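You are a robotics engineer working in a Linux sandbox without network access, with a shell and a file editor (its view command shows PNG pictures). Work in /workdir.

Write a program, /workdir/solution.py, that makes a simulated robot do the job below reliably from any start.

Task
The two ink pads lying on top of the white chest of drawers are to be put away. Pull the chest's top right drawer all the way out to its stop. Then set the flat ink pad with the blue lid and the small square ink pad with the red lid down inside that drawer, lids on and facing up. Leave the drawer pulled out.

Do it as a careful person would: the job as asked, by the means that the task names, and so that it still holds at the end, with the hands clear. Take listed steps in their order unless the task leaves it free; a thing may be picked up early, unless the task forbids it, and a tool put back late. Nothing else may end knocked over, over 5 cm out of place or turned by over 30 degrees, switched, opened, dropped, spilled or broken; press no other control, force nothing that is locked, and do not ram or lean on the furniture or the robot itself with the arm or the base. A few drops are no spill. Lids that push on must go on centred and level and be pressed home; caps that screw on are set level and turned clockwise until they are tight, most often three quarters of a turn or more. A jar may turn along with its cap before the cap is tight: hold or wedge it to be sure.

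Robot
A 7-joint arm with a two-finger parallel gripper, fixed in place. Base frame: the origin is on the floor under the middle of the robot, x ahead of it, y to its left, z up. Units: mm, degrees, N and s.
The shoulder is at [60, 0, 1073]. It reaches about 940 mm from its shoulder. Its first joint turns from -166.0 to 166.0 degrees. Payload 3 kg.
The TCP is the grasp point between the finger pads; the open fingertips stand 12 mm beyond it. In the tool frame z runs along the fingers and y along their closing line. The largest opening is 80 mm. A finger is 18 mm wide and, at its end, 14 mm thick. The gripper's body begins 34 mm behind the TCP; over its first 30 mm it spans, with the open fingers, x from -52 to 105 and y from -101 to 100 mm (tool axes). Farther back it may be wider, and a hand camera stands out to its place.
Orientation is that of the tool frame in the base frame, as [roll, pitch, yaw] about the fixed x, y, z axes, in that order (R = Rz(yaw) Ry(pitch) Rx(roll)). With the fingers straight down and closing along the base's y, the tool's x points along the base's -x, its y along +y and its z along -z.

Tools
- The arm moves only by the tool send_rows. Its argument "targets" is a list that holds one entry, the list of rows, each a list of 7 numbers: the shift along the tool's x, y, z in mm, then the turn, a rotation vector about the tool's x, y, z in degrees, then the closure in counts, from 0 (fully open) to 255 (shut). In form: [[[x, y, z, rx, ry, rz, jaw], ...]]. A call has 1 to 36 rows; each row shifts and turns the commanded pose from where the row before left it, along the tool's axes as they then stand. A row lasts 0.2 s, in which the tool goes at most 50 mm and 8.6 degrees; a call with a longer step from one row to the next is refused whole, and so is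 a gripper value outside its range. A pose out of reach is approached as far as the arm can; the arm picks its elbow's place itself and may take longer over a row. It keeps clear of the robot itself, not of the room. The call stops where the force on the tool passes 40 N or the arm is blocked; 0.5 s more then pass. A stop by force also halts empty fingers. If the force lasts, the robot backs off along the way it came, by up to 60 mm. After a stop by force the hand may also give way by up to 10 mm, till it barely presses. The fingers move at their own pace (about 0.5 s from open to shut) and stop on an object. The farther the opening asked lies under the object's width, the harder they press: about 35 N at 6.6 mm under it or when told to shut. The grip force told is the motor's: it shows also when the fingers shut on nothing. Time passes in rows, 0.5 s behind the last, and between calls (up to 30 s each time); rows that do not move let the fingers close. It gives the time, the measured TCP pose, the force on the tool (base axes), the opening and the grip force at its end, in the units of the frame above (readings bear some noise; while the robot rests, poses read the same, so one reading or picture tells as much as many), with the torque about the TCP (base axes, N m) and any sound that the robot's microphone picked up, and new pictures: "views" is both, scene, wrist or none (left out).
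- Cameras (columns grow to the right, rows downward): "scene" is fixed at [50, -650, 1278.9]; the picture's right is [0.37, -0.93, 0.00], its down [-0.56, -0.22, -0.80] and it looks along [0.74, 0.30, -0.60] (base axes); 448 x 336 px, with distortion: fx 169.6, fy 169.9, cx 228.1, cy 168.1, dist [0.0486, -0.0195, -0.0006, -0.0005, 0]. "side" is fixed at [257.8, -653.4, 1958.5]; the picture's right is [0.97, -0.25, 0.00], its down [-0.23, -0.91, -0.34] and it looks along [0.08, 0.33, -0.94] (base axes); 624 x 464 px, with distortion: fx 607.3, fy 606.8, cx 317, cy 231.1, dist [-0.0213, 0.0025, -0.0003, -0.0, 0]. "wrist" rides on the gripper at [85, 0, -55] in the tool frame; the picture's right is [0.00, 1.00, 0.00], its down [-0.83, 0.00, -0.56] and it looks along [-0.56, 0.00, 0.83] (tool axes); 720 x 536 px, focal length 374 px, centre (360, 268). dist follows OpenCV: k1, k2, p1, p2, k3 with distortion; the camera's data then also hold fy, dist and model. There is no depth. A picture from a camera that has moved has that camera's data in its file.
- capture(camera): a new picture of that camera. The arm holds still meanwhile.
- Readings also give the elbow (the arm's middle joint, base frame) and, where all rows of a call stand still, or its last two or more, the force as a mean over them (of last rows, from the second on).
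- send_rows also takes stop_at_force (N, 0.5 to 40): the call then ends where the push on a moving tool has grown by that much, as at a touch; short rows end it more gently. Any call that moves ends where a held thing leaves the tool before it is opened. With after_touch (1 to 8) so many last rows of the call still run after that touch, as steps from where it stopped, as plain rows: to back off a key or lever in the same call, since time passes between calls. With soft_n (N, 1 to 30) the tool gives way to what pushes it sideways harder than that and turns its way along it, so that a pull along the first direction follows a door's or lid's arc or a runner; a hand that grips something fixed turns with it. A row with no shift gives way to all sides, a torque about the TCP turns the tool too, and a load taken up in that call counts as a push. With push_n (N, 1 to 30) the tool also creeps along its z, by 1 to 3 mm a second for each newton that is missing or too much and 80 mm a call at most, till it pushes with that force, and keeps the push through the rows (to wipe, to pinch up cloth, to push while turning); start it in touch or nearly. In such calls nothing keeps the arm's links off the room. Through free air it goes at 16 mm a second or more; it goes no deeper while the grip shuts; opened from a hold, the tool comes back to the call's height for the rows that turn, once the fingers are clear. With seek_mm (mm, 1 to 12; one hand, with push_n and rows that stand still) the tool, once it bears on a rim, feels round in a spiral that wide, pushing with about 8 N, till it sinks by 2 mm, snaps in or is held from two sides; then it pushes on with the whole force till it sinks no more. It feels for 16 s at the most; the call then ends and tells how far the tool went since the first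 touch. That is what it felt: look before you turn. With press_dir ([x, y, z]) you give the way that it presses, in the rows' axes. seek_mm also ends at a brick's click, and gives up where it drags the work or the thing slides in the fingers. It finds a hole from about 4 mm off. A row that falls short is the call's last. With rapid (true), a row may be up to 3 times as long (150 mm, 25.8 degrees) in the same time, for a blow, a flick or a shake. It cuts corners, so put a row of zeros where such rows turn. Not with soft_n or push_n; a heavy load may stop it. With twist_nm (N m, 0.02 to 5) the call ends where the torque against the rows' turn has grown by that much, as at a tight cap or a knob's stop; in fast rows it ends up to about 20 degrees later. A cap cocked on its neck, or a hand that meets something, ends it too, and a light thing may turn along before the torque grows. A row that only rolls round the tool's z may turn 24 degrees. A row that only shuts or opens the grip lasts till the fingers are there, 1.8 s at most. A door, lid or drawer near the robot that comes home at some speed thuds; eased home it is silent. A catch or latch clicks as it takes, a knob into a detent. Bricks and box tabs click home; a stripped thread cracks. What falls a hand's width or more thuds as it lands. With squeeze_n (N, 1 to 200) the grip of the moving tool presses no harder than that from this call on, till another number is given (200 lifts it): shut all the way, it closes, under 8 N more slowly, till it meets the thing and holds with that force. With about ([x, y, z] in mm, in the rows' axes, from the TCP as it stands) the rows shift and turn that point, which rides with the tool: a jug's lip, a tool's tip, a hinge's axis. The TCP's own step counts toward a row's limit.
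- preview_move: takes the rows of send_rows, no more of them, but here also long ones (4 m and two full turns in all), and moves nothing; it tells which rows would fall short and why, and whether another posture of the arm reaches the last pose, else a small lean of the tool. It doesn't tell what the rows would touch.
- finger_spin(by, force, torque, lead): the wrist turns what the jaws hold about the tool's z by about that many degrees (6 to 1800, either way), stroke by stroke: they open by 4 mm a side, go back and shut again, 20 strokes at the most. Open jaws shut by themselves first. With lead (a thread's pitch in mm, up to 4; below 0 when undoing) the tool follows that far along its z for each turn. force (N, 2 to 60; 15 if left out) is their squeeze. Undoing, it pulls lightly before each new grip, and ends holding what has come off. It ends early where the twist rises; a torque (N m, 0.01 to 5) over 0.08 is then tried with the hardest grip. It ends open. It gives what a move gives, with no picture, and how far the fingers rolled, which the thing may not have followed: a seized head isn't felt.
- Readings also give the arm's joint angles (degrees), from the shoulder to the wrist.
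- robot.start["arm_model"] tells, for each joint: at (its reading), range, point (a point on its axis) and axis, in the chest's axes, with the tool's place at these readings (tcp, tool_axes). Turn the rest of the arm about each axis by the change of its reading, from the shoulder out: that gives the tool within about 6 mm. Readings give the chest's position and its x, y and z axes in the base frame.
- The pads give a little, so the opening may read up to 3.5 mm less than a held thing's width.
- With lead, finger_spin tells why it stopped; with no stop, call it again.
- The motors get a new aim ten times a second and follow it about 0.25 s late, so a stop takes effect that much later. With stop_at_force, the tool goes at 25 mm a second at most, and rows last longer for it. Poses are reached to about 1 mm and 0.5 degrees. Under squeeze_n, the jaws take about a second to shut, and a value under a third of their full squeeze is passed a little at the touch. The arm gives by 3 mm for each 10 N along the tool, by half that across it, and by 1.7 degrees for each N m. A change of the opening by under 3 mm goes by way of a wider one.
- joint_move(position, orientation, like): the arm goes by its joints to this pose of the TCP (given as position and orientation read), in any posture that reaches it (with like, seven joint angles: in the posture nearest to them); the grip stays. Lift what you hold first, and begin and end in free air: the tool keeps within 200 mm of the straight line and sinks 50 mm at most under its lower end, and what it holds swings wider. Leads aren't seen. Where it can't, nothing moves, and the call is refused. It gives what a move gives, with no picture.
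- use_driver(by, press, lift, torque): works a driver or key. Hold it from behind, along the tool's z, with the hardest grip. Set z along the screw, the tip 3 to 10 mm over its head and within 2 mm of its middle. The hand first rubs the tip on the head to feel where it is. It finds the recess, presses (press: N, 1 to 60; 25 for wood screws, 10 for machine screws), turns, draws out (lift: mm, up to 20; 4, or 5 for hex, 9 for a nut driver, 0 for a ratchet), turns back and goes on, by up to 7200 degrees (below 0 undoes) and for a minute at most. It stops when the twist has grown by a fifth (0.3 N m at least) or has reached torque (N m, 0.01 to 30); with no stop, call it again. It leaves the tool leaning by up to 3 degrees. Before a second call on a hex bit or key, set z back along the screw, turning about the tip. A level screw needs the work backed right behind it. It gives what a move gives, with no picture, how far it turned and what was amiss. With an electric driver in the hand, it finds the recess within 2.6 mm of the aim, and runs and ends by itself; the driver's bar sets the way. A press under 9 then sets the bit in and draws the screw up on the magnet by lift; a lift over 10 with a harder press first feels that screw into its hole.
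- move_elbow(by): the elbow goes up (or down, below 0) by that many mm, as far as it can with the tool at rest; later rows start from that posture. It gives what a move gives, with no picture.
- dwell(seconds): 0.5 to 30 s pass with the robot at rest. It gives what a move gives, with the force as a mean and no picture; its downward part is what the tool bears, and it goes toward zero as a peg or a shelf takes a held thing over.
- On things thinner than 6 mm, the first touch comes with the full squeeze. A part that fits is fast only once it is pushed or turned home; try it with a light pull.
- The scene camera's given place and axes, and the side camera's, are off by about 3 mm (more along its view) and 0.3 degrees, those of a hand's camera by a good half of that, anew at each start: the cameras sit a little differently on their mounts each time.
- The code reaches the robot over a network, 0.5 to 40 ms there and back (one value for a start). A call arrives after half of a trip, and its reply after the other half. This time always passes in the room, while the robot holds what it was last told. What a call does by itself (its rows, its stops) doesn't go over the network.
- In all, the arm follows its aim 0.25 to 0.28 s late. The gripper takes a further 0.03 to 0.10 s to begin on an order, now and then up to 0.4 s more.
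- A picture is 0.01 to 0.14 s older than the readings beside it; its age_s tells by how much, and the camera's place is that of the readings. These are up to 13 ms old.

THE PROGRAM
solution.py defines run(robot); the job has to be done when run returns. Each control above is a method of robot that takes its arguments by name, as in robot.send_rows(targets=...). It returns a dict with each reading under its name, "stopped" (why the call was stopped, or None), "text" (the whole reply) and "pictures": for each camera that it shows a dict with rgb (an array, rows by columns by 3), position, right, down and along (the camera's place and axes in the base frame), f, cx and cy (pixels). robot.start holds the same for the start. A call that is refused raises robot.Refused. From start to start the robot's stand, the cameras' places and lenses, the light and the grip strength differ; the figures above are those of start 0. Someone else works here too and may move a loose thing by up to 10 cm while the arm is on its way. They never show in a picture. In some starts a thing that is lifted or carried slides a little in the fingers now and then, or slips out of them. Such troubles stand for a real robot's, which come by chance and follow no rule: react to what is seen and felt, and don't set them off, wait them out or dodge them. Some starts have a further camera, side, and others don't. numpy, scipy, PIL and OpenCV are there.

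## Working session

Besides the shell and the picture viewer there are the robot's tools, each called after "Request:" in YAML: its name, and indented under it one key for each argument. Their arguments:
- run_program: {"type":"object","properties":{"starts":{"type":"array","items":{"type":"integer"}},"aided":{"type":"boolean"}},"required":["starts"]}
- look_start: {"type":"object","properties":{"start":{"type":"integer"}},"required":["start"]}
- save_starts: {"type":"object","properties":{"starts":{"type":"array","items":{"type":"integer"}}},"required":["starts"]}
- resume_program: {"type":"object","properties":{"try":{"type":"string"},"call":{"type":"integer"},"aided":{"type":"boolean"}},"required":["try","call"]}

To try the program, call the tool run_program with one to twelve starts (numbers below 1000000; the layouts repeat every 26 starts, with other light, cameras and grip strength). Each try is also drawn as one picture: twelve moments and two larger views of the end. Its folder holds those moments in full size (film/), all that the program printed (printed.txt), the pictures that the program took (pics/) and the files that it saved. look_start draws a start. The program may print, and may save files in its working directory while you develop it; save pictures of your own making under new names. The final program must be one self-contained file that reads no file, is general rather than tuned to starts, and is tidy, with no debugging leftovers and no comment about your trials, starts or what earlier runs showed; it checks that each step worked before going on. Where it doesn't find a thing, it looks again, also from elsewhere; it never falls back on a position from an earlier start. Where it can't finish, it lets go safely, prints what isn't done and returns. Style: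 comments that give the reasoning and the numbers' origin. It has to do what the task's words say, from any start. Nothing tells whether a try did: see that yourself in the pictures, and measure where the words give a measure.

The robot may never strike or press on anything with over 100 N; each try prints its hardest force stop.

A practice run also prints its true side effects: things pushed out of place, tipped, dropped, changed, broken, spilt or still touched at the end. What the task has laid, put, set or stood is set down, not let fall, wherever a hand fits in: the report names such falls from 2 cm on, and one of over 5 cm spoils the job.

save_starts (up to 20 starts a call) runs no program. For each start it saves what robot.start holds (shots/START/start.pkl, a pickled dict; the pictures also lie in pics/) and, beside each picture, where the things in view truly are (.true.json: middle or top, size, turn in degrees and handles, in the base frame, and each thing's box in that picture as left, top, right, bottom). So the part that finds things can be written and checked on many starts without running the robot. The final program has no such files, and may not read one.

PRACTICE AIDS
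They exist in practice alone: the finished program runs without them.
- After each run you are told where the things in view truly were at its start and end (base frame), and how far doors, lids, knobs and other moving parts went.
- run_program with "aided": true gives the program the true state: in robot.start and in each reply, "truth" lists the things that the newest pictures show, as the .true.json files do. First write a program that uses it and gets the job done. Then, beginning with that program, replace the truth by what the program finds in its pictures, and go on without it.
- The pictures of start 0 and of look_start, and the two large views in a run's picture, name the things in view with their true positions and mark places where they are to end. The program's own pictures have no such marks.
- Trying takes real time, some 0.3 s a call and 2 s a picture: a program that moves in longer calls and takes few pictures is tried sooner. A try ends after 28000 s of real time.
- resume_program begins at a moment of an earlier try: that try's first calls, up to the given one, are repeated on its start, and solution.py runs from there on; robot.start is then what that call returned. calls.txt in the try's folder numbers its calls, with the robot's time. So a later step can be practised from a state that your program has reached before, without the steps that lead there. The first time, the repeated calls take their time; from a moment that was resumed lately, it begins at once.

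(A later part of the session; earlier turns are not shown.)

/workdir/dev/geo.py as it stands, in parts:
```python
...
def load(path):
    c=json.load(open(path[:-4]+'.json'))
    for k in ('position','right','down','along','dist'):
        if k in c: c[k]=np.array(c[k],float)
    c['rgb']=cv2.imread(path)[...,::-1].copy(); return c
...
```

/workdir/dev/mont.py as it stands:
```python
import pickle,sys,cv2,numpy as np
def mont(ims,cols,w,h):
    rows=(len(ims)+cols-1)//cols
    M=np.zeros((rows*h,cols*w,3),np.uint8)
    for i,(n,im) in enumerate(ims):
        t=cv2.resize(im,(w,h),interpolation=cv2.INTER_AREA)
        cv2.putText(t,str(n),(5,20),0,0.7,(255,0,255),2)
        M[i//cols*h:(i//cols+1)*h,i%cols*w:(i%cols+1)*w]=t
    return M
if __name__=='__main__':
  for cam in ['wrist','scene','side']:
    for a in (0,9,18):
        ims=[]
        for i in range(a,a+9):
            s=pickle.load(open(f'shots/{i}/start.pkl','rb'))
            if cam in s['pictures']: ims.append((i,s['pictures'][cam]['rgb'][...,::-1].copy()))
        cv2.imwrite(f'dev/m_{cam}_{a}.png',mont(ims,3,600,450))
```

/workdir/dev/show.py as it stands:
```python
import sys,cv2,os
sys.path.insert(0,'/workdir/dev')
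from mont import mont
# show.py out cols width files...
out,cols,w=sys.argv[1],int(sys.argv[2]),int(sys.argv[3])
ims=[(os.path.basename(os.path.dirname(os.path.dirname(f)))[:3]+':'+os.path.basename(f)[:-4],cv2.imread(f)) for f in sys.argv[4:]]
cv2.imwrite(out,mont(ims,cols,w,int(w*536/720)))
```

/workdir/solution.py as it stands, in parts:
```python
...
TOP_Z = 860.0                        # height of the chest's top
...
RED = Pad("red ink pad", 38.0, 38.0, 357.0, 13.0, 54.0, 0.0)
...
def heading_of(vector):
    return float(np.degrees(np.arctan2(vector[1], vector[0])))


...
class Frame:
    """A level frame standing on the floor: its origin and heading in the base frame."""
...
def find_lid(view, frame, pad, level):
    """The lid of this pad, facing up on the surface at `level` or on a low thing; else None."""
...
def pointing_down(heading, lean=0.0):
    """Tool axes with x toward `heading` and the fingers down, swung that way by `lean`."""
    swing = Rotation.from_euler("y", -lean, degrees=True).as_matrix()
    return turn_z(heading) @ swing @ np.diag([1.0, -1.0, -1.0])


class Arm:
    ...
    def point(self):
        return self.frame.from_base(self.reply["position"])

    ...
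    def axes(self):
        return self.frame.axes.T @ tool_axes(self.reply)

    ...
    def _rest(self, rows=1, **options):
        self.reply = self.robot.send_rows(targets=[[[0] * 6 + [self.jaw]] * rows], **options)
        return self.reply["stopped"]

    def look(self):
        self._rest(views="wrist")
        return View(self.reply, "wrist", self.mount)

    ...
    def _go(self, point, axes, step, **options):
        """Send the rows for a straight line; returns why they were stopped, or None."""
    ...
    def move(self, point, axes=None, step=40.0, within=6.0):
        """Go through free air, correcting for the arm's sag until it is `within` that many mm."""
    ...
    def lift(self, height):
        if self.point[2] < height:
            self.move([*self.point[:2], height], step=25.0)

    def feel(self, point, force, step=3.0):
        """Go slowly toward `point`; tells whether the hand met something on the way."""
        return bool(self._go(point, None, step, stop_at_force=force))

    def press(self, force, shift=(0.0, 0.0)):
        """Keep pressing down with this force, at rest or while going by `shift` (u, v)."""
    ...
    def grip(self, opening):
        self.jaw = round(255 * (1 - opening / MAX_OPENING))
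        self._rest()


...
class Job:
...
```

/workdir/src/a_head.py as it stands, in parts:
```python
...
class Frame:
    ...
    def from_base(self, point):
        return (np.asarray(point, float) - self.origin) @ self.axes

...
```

```bash
cd /workdir && grep find_chest runs/009_start5/log.txt && cat src/[a-f]_*.py > solution.py && cat >> solution.py <<'EOF'

def run(robot):
    np.set_printoptions(precision=1, suppress=True)
    job = Job(robot); arm = job.arm; arm.frame = FR
    def tr():
        arm.look()
        d = {t['name']: t for t in arm.reply['truth']}
        return [(round(d[k]['centre'][2] - arm.point[2], 1), d[k].get('tilt')) for k in ('red ink cube', 'red ink cube lid') if k in d]
    heard = []
    send = robot.send_rows
    class R:
        def send_rows(s, **k):
            r = send(**k)
            if r.get('heard'): heard.append(r['heard'])
            return r
    arm.robot = R()
    arm.move([-55, -104, 1000], pointing_down(180))
    for mode, dz, dv in [('fast',0,0),('fast',0,2),('fast',2,2),('fast',4,-2),('stage',0,2),('stage',2,-2),('sq',0,2),('sq',2,-2),('fast',2,0),('fast',2,4),('stage',2,4),('sq',2,4)]:
        arm.grip(80); arm.move([-55, -104, 925], pointing_down(180))
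        lid = find_lid(arm.look(), arm.frame, RED, TOP_Z)
        ax = pointing_down(180 + (heading_of(lid.axes[:, 0]) + 45) % 90 - 45)
        arm.grip(54); arm.move(lid.top + [0, dv, 12], ax, within=1)
        arm.feel(lid.top + [0, dv, -12], 3); z0 = arm.point[2]
        arm._go(arm.point + [0, 0, 0.7 + dz], None, 5); z1 = arm.point[2]
        del heard[:]
        if mode == 'stage': arm.grip(44)
        if mode == 'sq': arm.jaw = 255; arm._rest(squeeze_n=25)
        else: arm.grip(0)
        a = list(heard), arm.reply['stopped'], arm.opening, arm.reply['finger_force'], arm.reply['force']
        arm._go(arm.point + [0, 0, 15], None, 10); b = tr()
        arm.feel(arm.point - [0, 0, 20], 3); arm.jaw = 0; arm._rest(squeeze_n=200); arm.lift(905); arm.grip(0)
        arm.feel([*lid.top[:2], 885], 3); z2 = arm.point[2]; h = list(heard); arm.press(12)
        print(mode, dz, dv, 'z', round(z0, 1), round(z1, 1), a, b, 'top', round(z2, 1), round(arm.point[2], 1), h, heard[len(h):])
        arm.lift(925)
EOF
python3 - <<'EOF'
import re
l=[x for x in open('/workdir/runs/009_start5/log.txt') if 'find_chest' in x][0]
m=re.search(r'F\(\[\s*(\S+)\s+(\S+)\s*\],(\S+)\)',l)
open('/workdir/solution.py','a').write(f"FR=Frame(({m[1]},{m[2]}),{m[3]})\n")
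EOF
```

```text
* @6 find_chest() -> None F([599.9 481.7],224.90)
```

Request:
resume_program:
  try: "009_start5"
  call: 85
  aided: true

```text
start 5: the program ran to its end; ended at 428 s after 236 calls; force stops 0; side effects: none; picture: runs/010_start5/film.png
truly, at the start (base frame, mm): top right craft chest drawer middle [715.0, 596.0, 735.0], slid to 0.0 (shut 0.0, open 343.0)
truly, at the end (base frame, mm): top right craft chest drawer middle [472.0, 354.0, 735.0], slid to 343.0 (shut 0.0, open 343.0); top right craft chest drawer inside top [513.0, 394.0, 699.0], turned -45.0 degrees; red ink cube middle [581.0, 599.0, 867.0], turned -43.0 degrees; red ink cube lid middle [581.0, 600.0, 875.0], turned -43.0 degrees; bundle of envelopes middle [552.0, 735.0, 867.0], turned -41.0 degrees; kitchen scale middle [742.0, 559.0, 869.0], turned -42.0 degrees; kitchen scale tare button middle [726.0, 458.0, 879.0], slid to -0.0 (shut 0.0, open 2.0); brown ink pad lid middle [529.0, 498.0, 713.0], turned -45.0 degrees; purple ink pad lid middle [615.0, 411.0, 713.0], turned -42.0 degrees; pink ink pad lid middle [458.0, 427.0, 713.0], turned -42.0 degrees; art brush middle [636.0, 891.0, 865.0], turned -37.0 degrees; tape dispenser middle [849.0, 750.0, 896.0], turned -40.0 degrees; orange ink pad lid middle [544.0, 341.0, 713.0], turned -48.0 degrees; top left craft chest drawer middle [455.0, 856.0, 735.0], slid to 0.0 (shut 0.0, open 343.0); blue ink pad lid middle [385.0, 365.0, 713.0], turned 45.0 degrees; sponge middle [368.0, 905.0, 876.0]
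truly, parts that move: top right craft chest drawer slides from 0 (shut) to 343 (open) mm: 0 at the start, 0 to 343 on the way, 343 at the end; kitchen scale tare button slides from 0 (shut) to 2 (open) mm: -0 at the start, -0 to -0 on the way, -0 at the end; second right craft chest drawer slides from 0 (shut) to 343 (open) mm: 0 at the start, 0 to 0 on the way, 0 at the end; stamp press lid turns from 0 (shut) to 178 (open) degrees: -0 at the start, -0 to -0 on the way, -0 at the end; top left craft chest drawer slides from 0 (shut) to 343 (open) mm: 0 at the start, 0 to 0 on the way, 0 at the end; third right craft chest drawer slides from 0 (shut) to 343 (open) mm: 0 at the start, 0 to 0 on the way, 0 at the end; second left craft chest drawer slides from 0 (shut) to 343 (open) mm: 0 at the start, 0 to 0 on the way, 0 at the end
fast 0 0 z 872.6 872.6 ([], None, 37.7, 34.0, [0.7, -0.7, -0.2]) [(np.float64(-4.8), 0), (np.float64(1.2), 0)] top 891.9 891.6 [] []
fast 0 2 z 872.5 873.4 ([], None, 37.7, 33.8, [1.2, -0.3, 0.3]) [(np.float64(-5.2), 0), (np.float64(0.8), 0)] top 892.1 891.6 [] []
fast 2 2 z 872.2 875.7 ([], None, 37.3, 34.0, [0.5, -0.8, 0.3]) [(np.float64(-8.1), 0), (np.float64(-1.1), 0)] top 892.1 891.7 [] []
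fast 4 -2 z 872.8 877.5 ([], None, 37.6, 34.4, [0.2, 0.5, -0.4]) [(np.float64(-17.0), 0), (np.float64(-10.0), 0)] top 892.1 891.5 [] []
stage 0 2 z 872.4 872.4 ([], None, 37.7, 33.4, [-0.2, -0.3, -0.7]) [(np.float64(-21.6), 0), (np.float64(-14.6), 0)] top 892.1 891.7 [] []
stage 2 -2 z 872.5 874.6 ([], None, 37.5, 33.8, [-0.2, 0.5, 0.4]) [(np.float64(-8.5), 0), (np.float64(-1.5), 0)] top 892.0 891.5 [] []
sq 0 2 z 872.4 872.4 ([], None, 37.8, 19.8, [0.1, -0.2, -0.9]) [(np.float64(-5.4), 0), (np.float64(1.6), 0)] top 892.1 891.5 [] []
sq 2 -2 z 872.4 875.6 ([], None, 37.7, 20.1, [-0.1, 0.3, 0.0]) [(np.float64(-7.6), 0), (np.float64(-1.6), 0)] top 892.0 891.6 [] []
fast 2 0 z 872.5 874.9 (['pop'], None, 37.7, 34.0, [-0.3, -0.6, 0.5]) [(np.float64(-23.4), 0), (np.float64(-4.4), 1)] top 893.3 892.7 ['pop', 'snap'] []
fast 2 4 z 872.5 874.4 ([], None, 37.8, 34.3, [-0.1, 0.3, 0.7]) [(np.float64(-7.1), 0), (np.float64(0.9), 0)] top 893.2 892.8 [] []
stage 2 4 z 872.1 875.4 ([], None, 37.9, 34.1, [-0.3, -0.4, -0.5]) [(np.float64(-21.9), 1), (np.float64(-13.9), 1)] top 893.2 892.7 [] []
sq 2 4 z 872.5 875.2 ([], None, 37.8, 20.3, [-0.2, -0.4, 0.0]) [(np.float64(-7.4), 0), (np.float64(0.6), 0)] top 893.2 892.8 [] []
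```

```bash
cd /workdir && grep -E "hover\( red" runs/009_start4/log.txt; cat > dev/exp1.py <<'EOF'

def run(robot):
    np.set_printoptions(precision=1, suppress=True)
    job = Job(robot); arm = job.arm; arm.frame = FR
    heard = []
    send = robot.send_rows
    class R:
        def send_rows(s, **k):
            r = send(**k)
            if r.get('heard'): heard.append(r['heard'])
            return r
    arm.robot = R()
    rng = np.random.default_rng(1)
    for mode in MODES:
        arm.jaw = 0; arm._rest(squeeze_n=mode); arm.move([-55, -104, 925], pointing_down(180))
        lid = find_lid(arm.look(), arm.frame, RED, TOP_Z); c = lid.top.copy()
        h = 180 + (heading_of(lid.axes[:, 0]) + 45) % 90 - 45
        out = []
        arm.grip(54); arm.move(c + [0, 0, 12], pointing_down(h), within=1)
        for k in range(12):
            dv = rng.uniform(-2, 2) + np.clip(-104 - c[1], -1, 1)
            arm._go([c[0], c[1] + dv, 876], pointing_down(h + rng.uniform(-1, 1)), 10)
            arm.feel([*arm.point[:2], 868], 3)
            del heard[:]
            t = arm.reply['time']; arm.grip(0); t = arm.reply['time'] - t; f = arm.reply['finger_force']; st = arm.reply['stopped']; c[1] = arm.point[1]
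            h0 = list(heard)
            s = arm._go(arm.point + [0, 0, 15], None, 10)
            arm.feel([*arm.point[:2], 868], 3)
            out.append(f"{arm.point[2]-872:.0f}{'S' if st else ''}{'L' if s else ''}{''.join(h0)}/{''.join(heard[len(h0):])}")
            arm.grip(54)
        print(mode, 't', round(t, 1), 'f', f, *out)
        arm.lift(925)
EOF
cat > dev/mkexp.sh <<'EOF'
#!/bin/bash
# mkexp.sh EXPFILE RUN EXTRA
cd /workdir; cat src/[a-f]_*.py $1 > solution.py
python3 - "$2" "$3" <<'PY'
import re,sys
l=[x for x in open(f'/workdir/runs/{sys.argv[1]}/log.txt') if 'find_chest' in x][0]
m=re.search(r'F\(\[\s*(\S+)\s+(\S+)\s*\],(\S+)\)',l)
open('/workdir/solution.py','a').write(f"FR=Frame(({m[1]},{m[2]}),{m[3]})\n{sys.argv[2]}\n")
PY
EOF
chmod +x dev/mkexp.sh; dev/mkexp.sh dev/exp1.py 009_start4 "MODES=[25,50,25,50,200,200]"
```

```text
* @70 hover( red Lid([ -53.9 -104.8  880. ],89.7,tilt 0.0) [-0.  0.  0.] ) -> Lid([ -53.9 -104.8  880. ],0.4,tilt 0.0)
```

Request:
resume_program:
  try: "009_start4"
  call: 70

```text
start 4: the program ran to its end; ended at 697 s after 473 calls; force stops 3, the hardest at 40 N; side effects: none; picture: runs/011_start4/film.png
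truly, at the start (base frame, mm): top right craft chest drawer middle [490.0, -680.0, 735.0], slid to 0.0 (shut 0.0, open 343.0); blue ink pad middle [681.0, -341.0, 867.0], turned -135.0 degrees; red ink cube middle [488.0, -530.0, 867.0], turned -135.0 degrees; red ink cube lid middle [488.0, -530.0, 874.0], turned -135.0 degrees; blue ink pad lid middle [681.0, -341.0, 874.0], turned -135.0 degrees; bundle of envelopes middle [629.0, -516.0, 867.0], turned -131.0 degrees; kitchen scale tare button middle [352.0, -690.0, 879.0], slid to -0.0 (shut 0.0, open 2.0)
truly, at the end (base frame, mm): top right craft chest drawer middle [248.0, -437.0, 735.0], slid to 343.0 (shut 0.0, open 343.0); blue ink pad middle [258.0, -350.0, 707.0], turned -45.0 degrees; top right craft chest drawer inside top [288.0, -477.0, 699.0], turned -135.0 degrees; red ink cube middle [498.0, -539.0, 867.0], turned -135.0 degrees; red ink cube lid middle [498.0, -539.0, 874.0], turned -135.0 degrees; bundle of envelopes middle [629.0, -516.0, 867.0], turned -131.0 degrees; kitchen scale middle [453.0, -707.0, 869.0], turned -132.0 degrees; kitchen scale tare button middle [352.0, -690.0, 879.0], slid to -0.0 (shut 0.0, open 2.0); brown ink pad lid middle [392.0, -493.0, 713.0], turned -135.0 degrees; purple ink pad lid middle [306.0, -580.0, 713.0], turned -132.0 degrees; pink ink pad lid middle [321.0, -423.0, 713.0], turned -132.0 degrees; art brush middle [785.0, -601.0, 865.0], turned -127.0 degrees; tape dispenser middle [644.0, -813.0, 896.0], turned -130.0 degrees; orange ink pad lid middle [235.0, -509.0, 713.0], turned -138.0 degrees; top left craft chest drawer middle [750.0, -419.0, 735.0], slid to 0.0 (shut 0.0, open 343.0); blue ink pad lid middle [258.0, -350.0, 713.0], turned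 -45.0 degrees
truly, parts that move: top right craft chest drawer slides from 0 (shut) to 343 (open) mm: 0 at the start, 0 to 343 on the way, 343 at the end; kitchen scale tare button slides from 0 (shut) to 2 (open) mm: -0 at the start, -0 to -0 on the way, -0 at the end; second right craft chest drawer slides from 0 (shut) to 343 (open) mm: 0 at the start, 0 to 0 on the way, 0 at the end; stamp press lid turns from 0 (shut) to 178 (open) degrees: -0 at the start, -0 to -0 on the way, -0 at the end; top left craft chest drawer slides from 0 (shut) to 343 (open) mm: 0 at the start, 0 to 0 on the way, 0 at the end; third right craft chest drawer slides from 0 (shut) to 343 (open) mm: 0 at the start, 0 to 0 on the way, 0 at the end; spray bottle trigger turns from 0 (shut) to 20 (open) degrees: -0 at the start, -0 to -0 on the way, -0 at the end; second left craft chest drawer slides from 0 (shut) to 343 (open) mm: 0 at the start, 0 to 0 on the way, 0 at the end
25 t 1.2 f 22.6 0/ 0/ 0/ 0/ 0/ 1/ 0/ 0/ 0/ 0S/ 0/ 0/
50 t 1.0 f 29.0 0/ 0/ 0/ 0/ 0/ 0/ 0/ 0/ 0/ 0/ 0/ 0/
25 t 1.2 f 22.5 0/ 0/ 0/ 1/ 0/ 0/ 0/ 0/ 0/ 0/ 0/ 0/
50 t 1.0 f 29.1 1/ 0/ 0/ 0/ 0/ 0/ 0/ 0/ 0/ 0/ 0/ 0/
200 t 1.0 f 29.0 0/ 0/ 0/ 0/ 0/ 0/ 0/ 0/ 0/ 0/ 0/ 0/
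200 t 1.5 f 28.9 1/ 0/ 1/ 0/ 0/ 0/ 0/ 0/ 1/ 0/ 0/ 0/
```

```bash
cd /workdir && cat > dev/exp1.py <<'EOF'

def run(robot):
    np.set_printoptions(precision=1, suppress=True)
    job = Job(robot); arm = job.arm; arm.frame = FR
    heard = []
    send = robot.send_rows
    class R:
        def send_rows(s, **k):
            r = send(**k)
            if r.get('heard'): heard.append(r['heard'])
            return r
    arm.robot = R()
    rng = np.random.default_rng(1)
    for mode, dz in MODES:
        arm.jaw = 0; arm._rest(squeeze_n=200); arm.move([-55, -104, 925], pointing_down(180))
        lid = find_lid(arm.look(), arm.frame, RED, TOP_Z); c = lid.top.copy()
        h = 180 + (heading_of(lid.axes[:, 0]) + 45) % 90 - 45
        out = []
        arm.grip(54); arm.move(c + [0, 0, 12], pointing_down(h), within=1)
        for k in range(20):
            dv = rng.uniform(-2, 2) + np.clip(-104 - c[1], -1, 1)
            arm._go([c[0], c[1] + dv, 872 + dz], pointing_down(h + rng.uniform(-1, 1)), 5, stop_at_force=3)
            del heard[:]
            if mode == 'stage': arm.grip(43)
            if mode == 'stage2': arm.grip(43); arm.grip(36)
            arm.jaw = 255; arm._rest(squeeze_n=200 if isinstance(mode, str) else mode)
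            f = arm.reply['finger_force']; st = arm.reply['stopped']; c[1] = arm.point[1]
            out.append(f"{arm.point[2]-872:.0f}{'S' if st else ''}{''.join(heard)}")
            arm.grip(54)
            if heard:
                arm.lift(905); arm.grip(0); arm.feel([*c[:2], 885], 3); z = arm.point[2]; arm.press(12); z1 = arm.point[2]; arm.press(25)
                out.append(f"({heard} {z:.1f} {z1:.1f} {arm.point[2]:.1f})"); arm.lift(900); arm.grip(54)
        print(mode, dz, 'f', f, *out)
        arm.lift(925)
EOF
dev/mkexp.sh dev/exp1.py 009_start5 "MODES=[(25,1.5),(25,2.5),('stage',1.5),('stage',2.5),('stage2',2),(200,1.5),(200,2.5)]"
```

```text
(no output)
```

Request:
resume_program:
  try: "009_start5"
  call: 85

```text
start 5: the program ran to its end; ended at 805 s after 623 calls; force stops 0; side effects: none; picture: runs/012_start5/film.png
truly, at the start (base frame, mm): top right craft chest drawer middle [715.0, 596.0, 735.0], slid to 0.0 (shut 0.0, open 343.0)
truly, at the end (base frame, mm): top right craft chest drawer middle [472.0, 354.0, 735.0], slid to 343.0 (shut 0.0, open 343.0); top right craft chest drawer inside top [513.0, 394.0, 699.0], turned -45.0 degrees; red ink cube middle [575.0, 608.0, 867.0], turned -46.0 degrees; red ink cube lid middle [575.0, 608.0, 874.0], turned -46.0 degrees; bundle of envelopes middle [552.0, 735.0, 867.0], turned -41.0 degrees; kitchen scale middle [742.0, 559.0, 869.0], turned -42.0 degrees; kitchen scale tare button middle [726.0, 458.0, 879.0], slid to -0.0 (shut 0.0, open 2.0); brown ink pad lid middle [529.0, 498.0, 713.0], turned -45.0 degrees; purple ink pad lid middle [615.0, 411.0, 713.0], turned -42.0 degrees; art brush middle [636.0, 891.0, 865.0], turned -37.0 degrees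; pink ink pad lid middle [458.0, 427.0, 713.0], turned -42.0 degrees; tape dispenser middle [849.0, 750.0, 896.0], turned -40.0 degrees; top left craft chest drawer middle [455.0, 856.0, 735.0], slid to 0.0 (shut 0.0, open 343.0); orange ink pad lid middle [544.0, 341.0, 713.0], turned -48.0 degrees; sponge middle [368.0, 905.0, 876.0]; blue ink pad lid middle [385.0, 365.0, 713.0], turned 45.0 degrees
truly, parts that move: top right craft chest drawer slides from 0 (shut) to 343 (open) mm: 0 at the start, 0 to 343 on the way, 343 at the end; kitchen scale tare button slides from 0 (shut) to 2 (open) mm: -0 at the start, -0 to -0 on the way, -0 at the end; top left craft chest drawer slides from 0 (shut) to 343 (open) mm: 0 at the start, 0 to 0 on the way, 0 at the end; second right craft chest drawer slides from 0 (shut) to 343 (open) mm: 0 at the start, 0 to 0 on the way, 0 at the end
25 1.5 f 21.0 1 2 2 1 1 1 1 2 2 2 1 2 1 2 1 2 2 2 2 2
25 2.5 f 20.0 2 2 2 2 3 3 2 2 3 2 2 2 3 3 3pop (['pop', 'snap'] 891.7 891.3 891.2) 2pop (['pop', 'snap'] 891.6 891.5 891.2) 2 3 2 2
stage 1.5 f 33.6 0 2 2 2 0 2 2 1 2 2 1 2 2 1 2 2 2 2 1 2
stage 2.5 f 34.3 3 2 2 3 2 3 2 2 3 2 2 3 3 2 2 2 3 2 4 2
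stage2 2 f 32.8 2 2 2 2pop (['pop', 'snap'] 891.9 891.4 891.2) 2pop (['pop', 'snap'] 892.0 891.6 891.3) 2pop (['pop', 'snap'] 892.1 891.5 891.3) 2 2 2 2 2pop (['pop', 'snap'] 891.8 891.5 891.3) 3 2 2pop (['pop', 'snap'] 891.8 891.4 891.2) 2 2 1 3pop (['pop', 'snap'] 891.9 891.5 891.0) 1 1
200 1.5 f 34.1 1 2 2 1 2 2 2 1 2 2 1 2 2 1 2 1 1 2 2 0
200 2.5 f 34.3 3 2 3 2 2 2 3 2 3 4 2 4 3 3 2 3 3 2 4 2
```

```bash
cd /workdir && cat > dev/exp1.py <<'EOF'

def run(robot):
    np.set_printoptions(precision=1, suppress=True)
    job = Job(robot); arm = job.arm; arm.frame = FR; arm.jaw = 255; arm.mount = None
    for z in range(772, 700, -8):
        s = arm._go([228, -24, z], None, 3, stop_at_force=3); h = arm.reply.get('heard')
        arm.look()
        d = {t['name']: t for t in arm.reply['truth']}
        print(arm.reply['time'], arm.point, arm.opening, arm.reply['finger_force'], h, (s or '')[:60], [(FR.from_base(d[k]['centre']) - arm.point, d[k].get('tilt')) for k in ('blue ink pad', 'blue ink pad lid') if k in d])
        if s: break
EOF
dev/mkexp.sh dev/exp1.py 009_start2 ""; python3 dev/show.py dev/v.png 4 400 $(for s in 0 5 3 7; do ls runs/009_start$s/pics/*wrist.png | while read f; do python3 -c "
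import json,sys
c=json.load(open('$f'[:-4]+'.json'))
if 825<c['position'][2]<845 and abs(c['position'][2]-835)<4: print('$f')"; done | head -1; done)
```

```text
Exception ignored on flushing sys.stdout:
BrokenPipeError: [Errno 32] Broken pipe
Exception ignored on flushing sys.stdout:
BrokenPipeError: [Errno 32] Broken pipe
Exception ignored on flushing sys.stdout:
BrokenPipeError: [Errno 32] Broken pipe
Exception ignored on flushing sys.stdout:
BrokenPipeError: [Errno 32] Broken pipe
```

Request:
resume_program:
  try: "009_start2"
  call: 50
  aided: true

```text
start 2: the program ran to its end; ended at 109 s after 10 calls; force stops 0; side effects: none; picture: runs/013_start2/film.png
truly, at the start (base frame, mm): top right craft chest drawer middle [827.0, -84.0, 735.0], slid to 0.0 (shut 0.0, open 343.0); blue ink pad middle [723.0, 290.0, 867.0], turned -90.0 degrees; kitchen scale tare button middle [737.0, -190.0, 879.0], slid to -0.0 (shut 0.0, open 2.0); gift box lid middle [575.0, -460.0, 816.0], turned -84.0 degrees; red ink cube lid middle [720.0, 20.0, 874.0], turned -90.0 degrees; gift box middle [575.0, -460.0, 800.0], turned -84.0 degrees
truly, at the end (base frame, mm): top right craft chest drawer middle [484.0, -84.0, 735.0], slid to 343.0 (shut 0.0, open 343.0); blue ink pad middle [432.0, -57.0, 707.0], turned 1.0 degrees; top right craft chest drawer inside top [541.0, -84.0, 699.0], turned -90.0 degrees; blue ink pad lid middle [432.0, -57.0, 713.0], turned 1.0 degrees; pink ink pad lid middle [526.0, -22.0, 713.0], turned -87.0 degrees; orange ink pad lid middle [526.0, -144.0, 713.0], turned -93.0 degrees; orange ink pad middle [526.0, -144.0, 707.0], turned -93.0 degrees; brown ink pad lid middle [626.0, -22.0, 713.0],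 turned -90.0 degrees; purple ink pad lid middle [626.0, -144.0, 713.0], turned -87.0 degrees; red ink cube lid middle [720.0, 20.0, 874.0], turned -90.0 degrees; kitchen scale tare button middle [737.0, -190.0, 879.0], slid to -0.0 (shut 0.0, open 2.0); kitchen scale middle [820.0, -130.0, 869.0], turned -87.0 degrees; gift box middle [575.0, -460.0, 800.0], turned -84.0 degrees; second right craft chest drawer middle [827.0, -84.0, 557.0], slid to 0.0 (shut 0.0, open 343.0); gift box lid middle [575.0, -460.0, 816.0], turned -84.0 degrees; bundle of envelopes middle [810.0, 130.0, 867.0], turned -86.0 degrees
truly, parts that move: top right craft chest drawer slides from 0 (shut) to 343 (open) mm: 0 at the start, 0 to 343 on the way, 343 at the end; kitchen scale tare button slides from 0 (shut) to 2 (open) mm: -0 at the start, -0 to -0 on the way, -0 at the end; second right craft chest drawer slides from 0 (shut) to 343 (open) mm: 0 at the start, 0 to 0 on the way, 0 at the end; stamp press lid turns from 0 (shut) to 178 (open) degrees: -0 at the start, -0 to -0 on the way, -0 at the end; top left craft chest drawer slides from 0 (shut) to 343 (open) mm: 0 at the start, 0 to 0 on the way, 0 at the end; third right craft chest drawer slides from 0 (shut) to 343 (open) mm: 0 at the start, 0 to 0 on the way, 0 at the end; second left craft chest drawer slides from 0 (shut) to 343 (open) mm: 0 at the start, 0 to 0 on the way, 0 at the end
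100.2 [227.3 -25.  771.8] 68.0 22.4 None  [(array([ 5.9, -0.3, -5.8]), 0), (array([ 5.9, -0.3,  0.2]), 0)]
102.1 [228.1 -23.3 763.7] 68.0 21.7 None  [(array([ 6.1,  0. , -5.7]), 0), (array([6.1, 0. , 0.3]), 0)]
104.1 [228.3 -23.8 755.9] 68.0 22.0 None  [(array([ 5.9, -0.5, -5.9]), 0), (array([ 5.9, -0.5,  1.1]), 0)]
106.0 [228.  -24.8 748.5] 68.0 22.5 None  [(array([ 6.2, -0.5, -5.5]), 0), (array([ 6.2, -0.5,  0.5]), 0)]
108.9 [227.9 -23.9 740.5] 0.0 16.1 None stopped in row 3: the held thing left the tool; the commande [(array([  5.3,  -1.4, -33.5]), 0), (array([  5.3,  -1.4, -27.5]), 0)]
```

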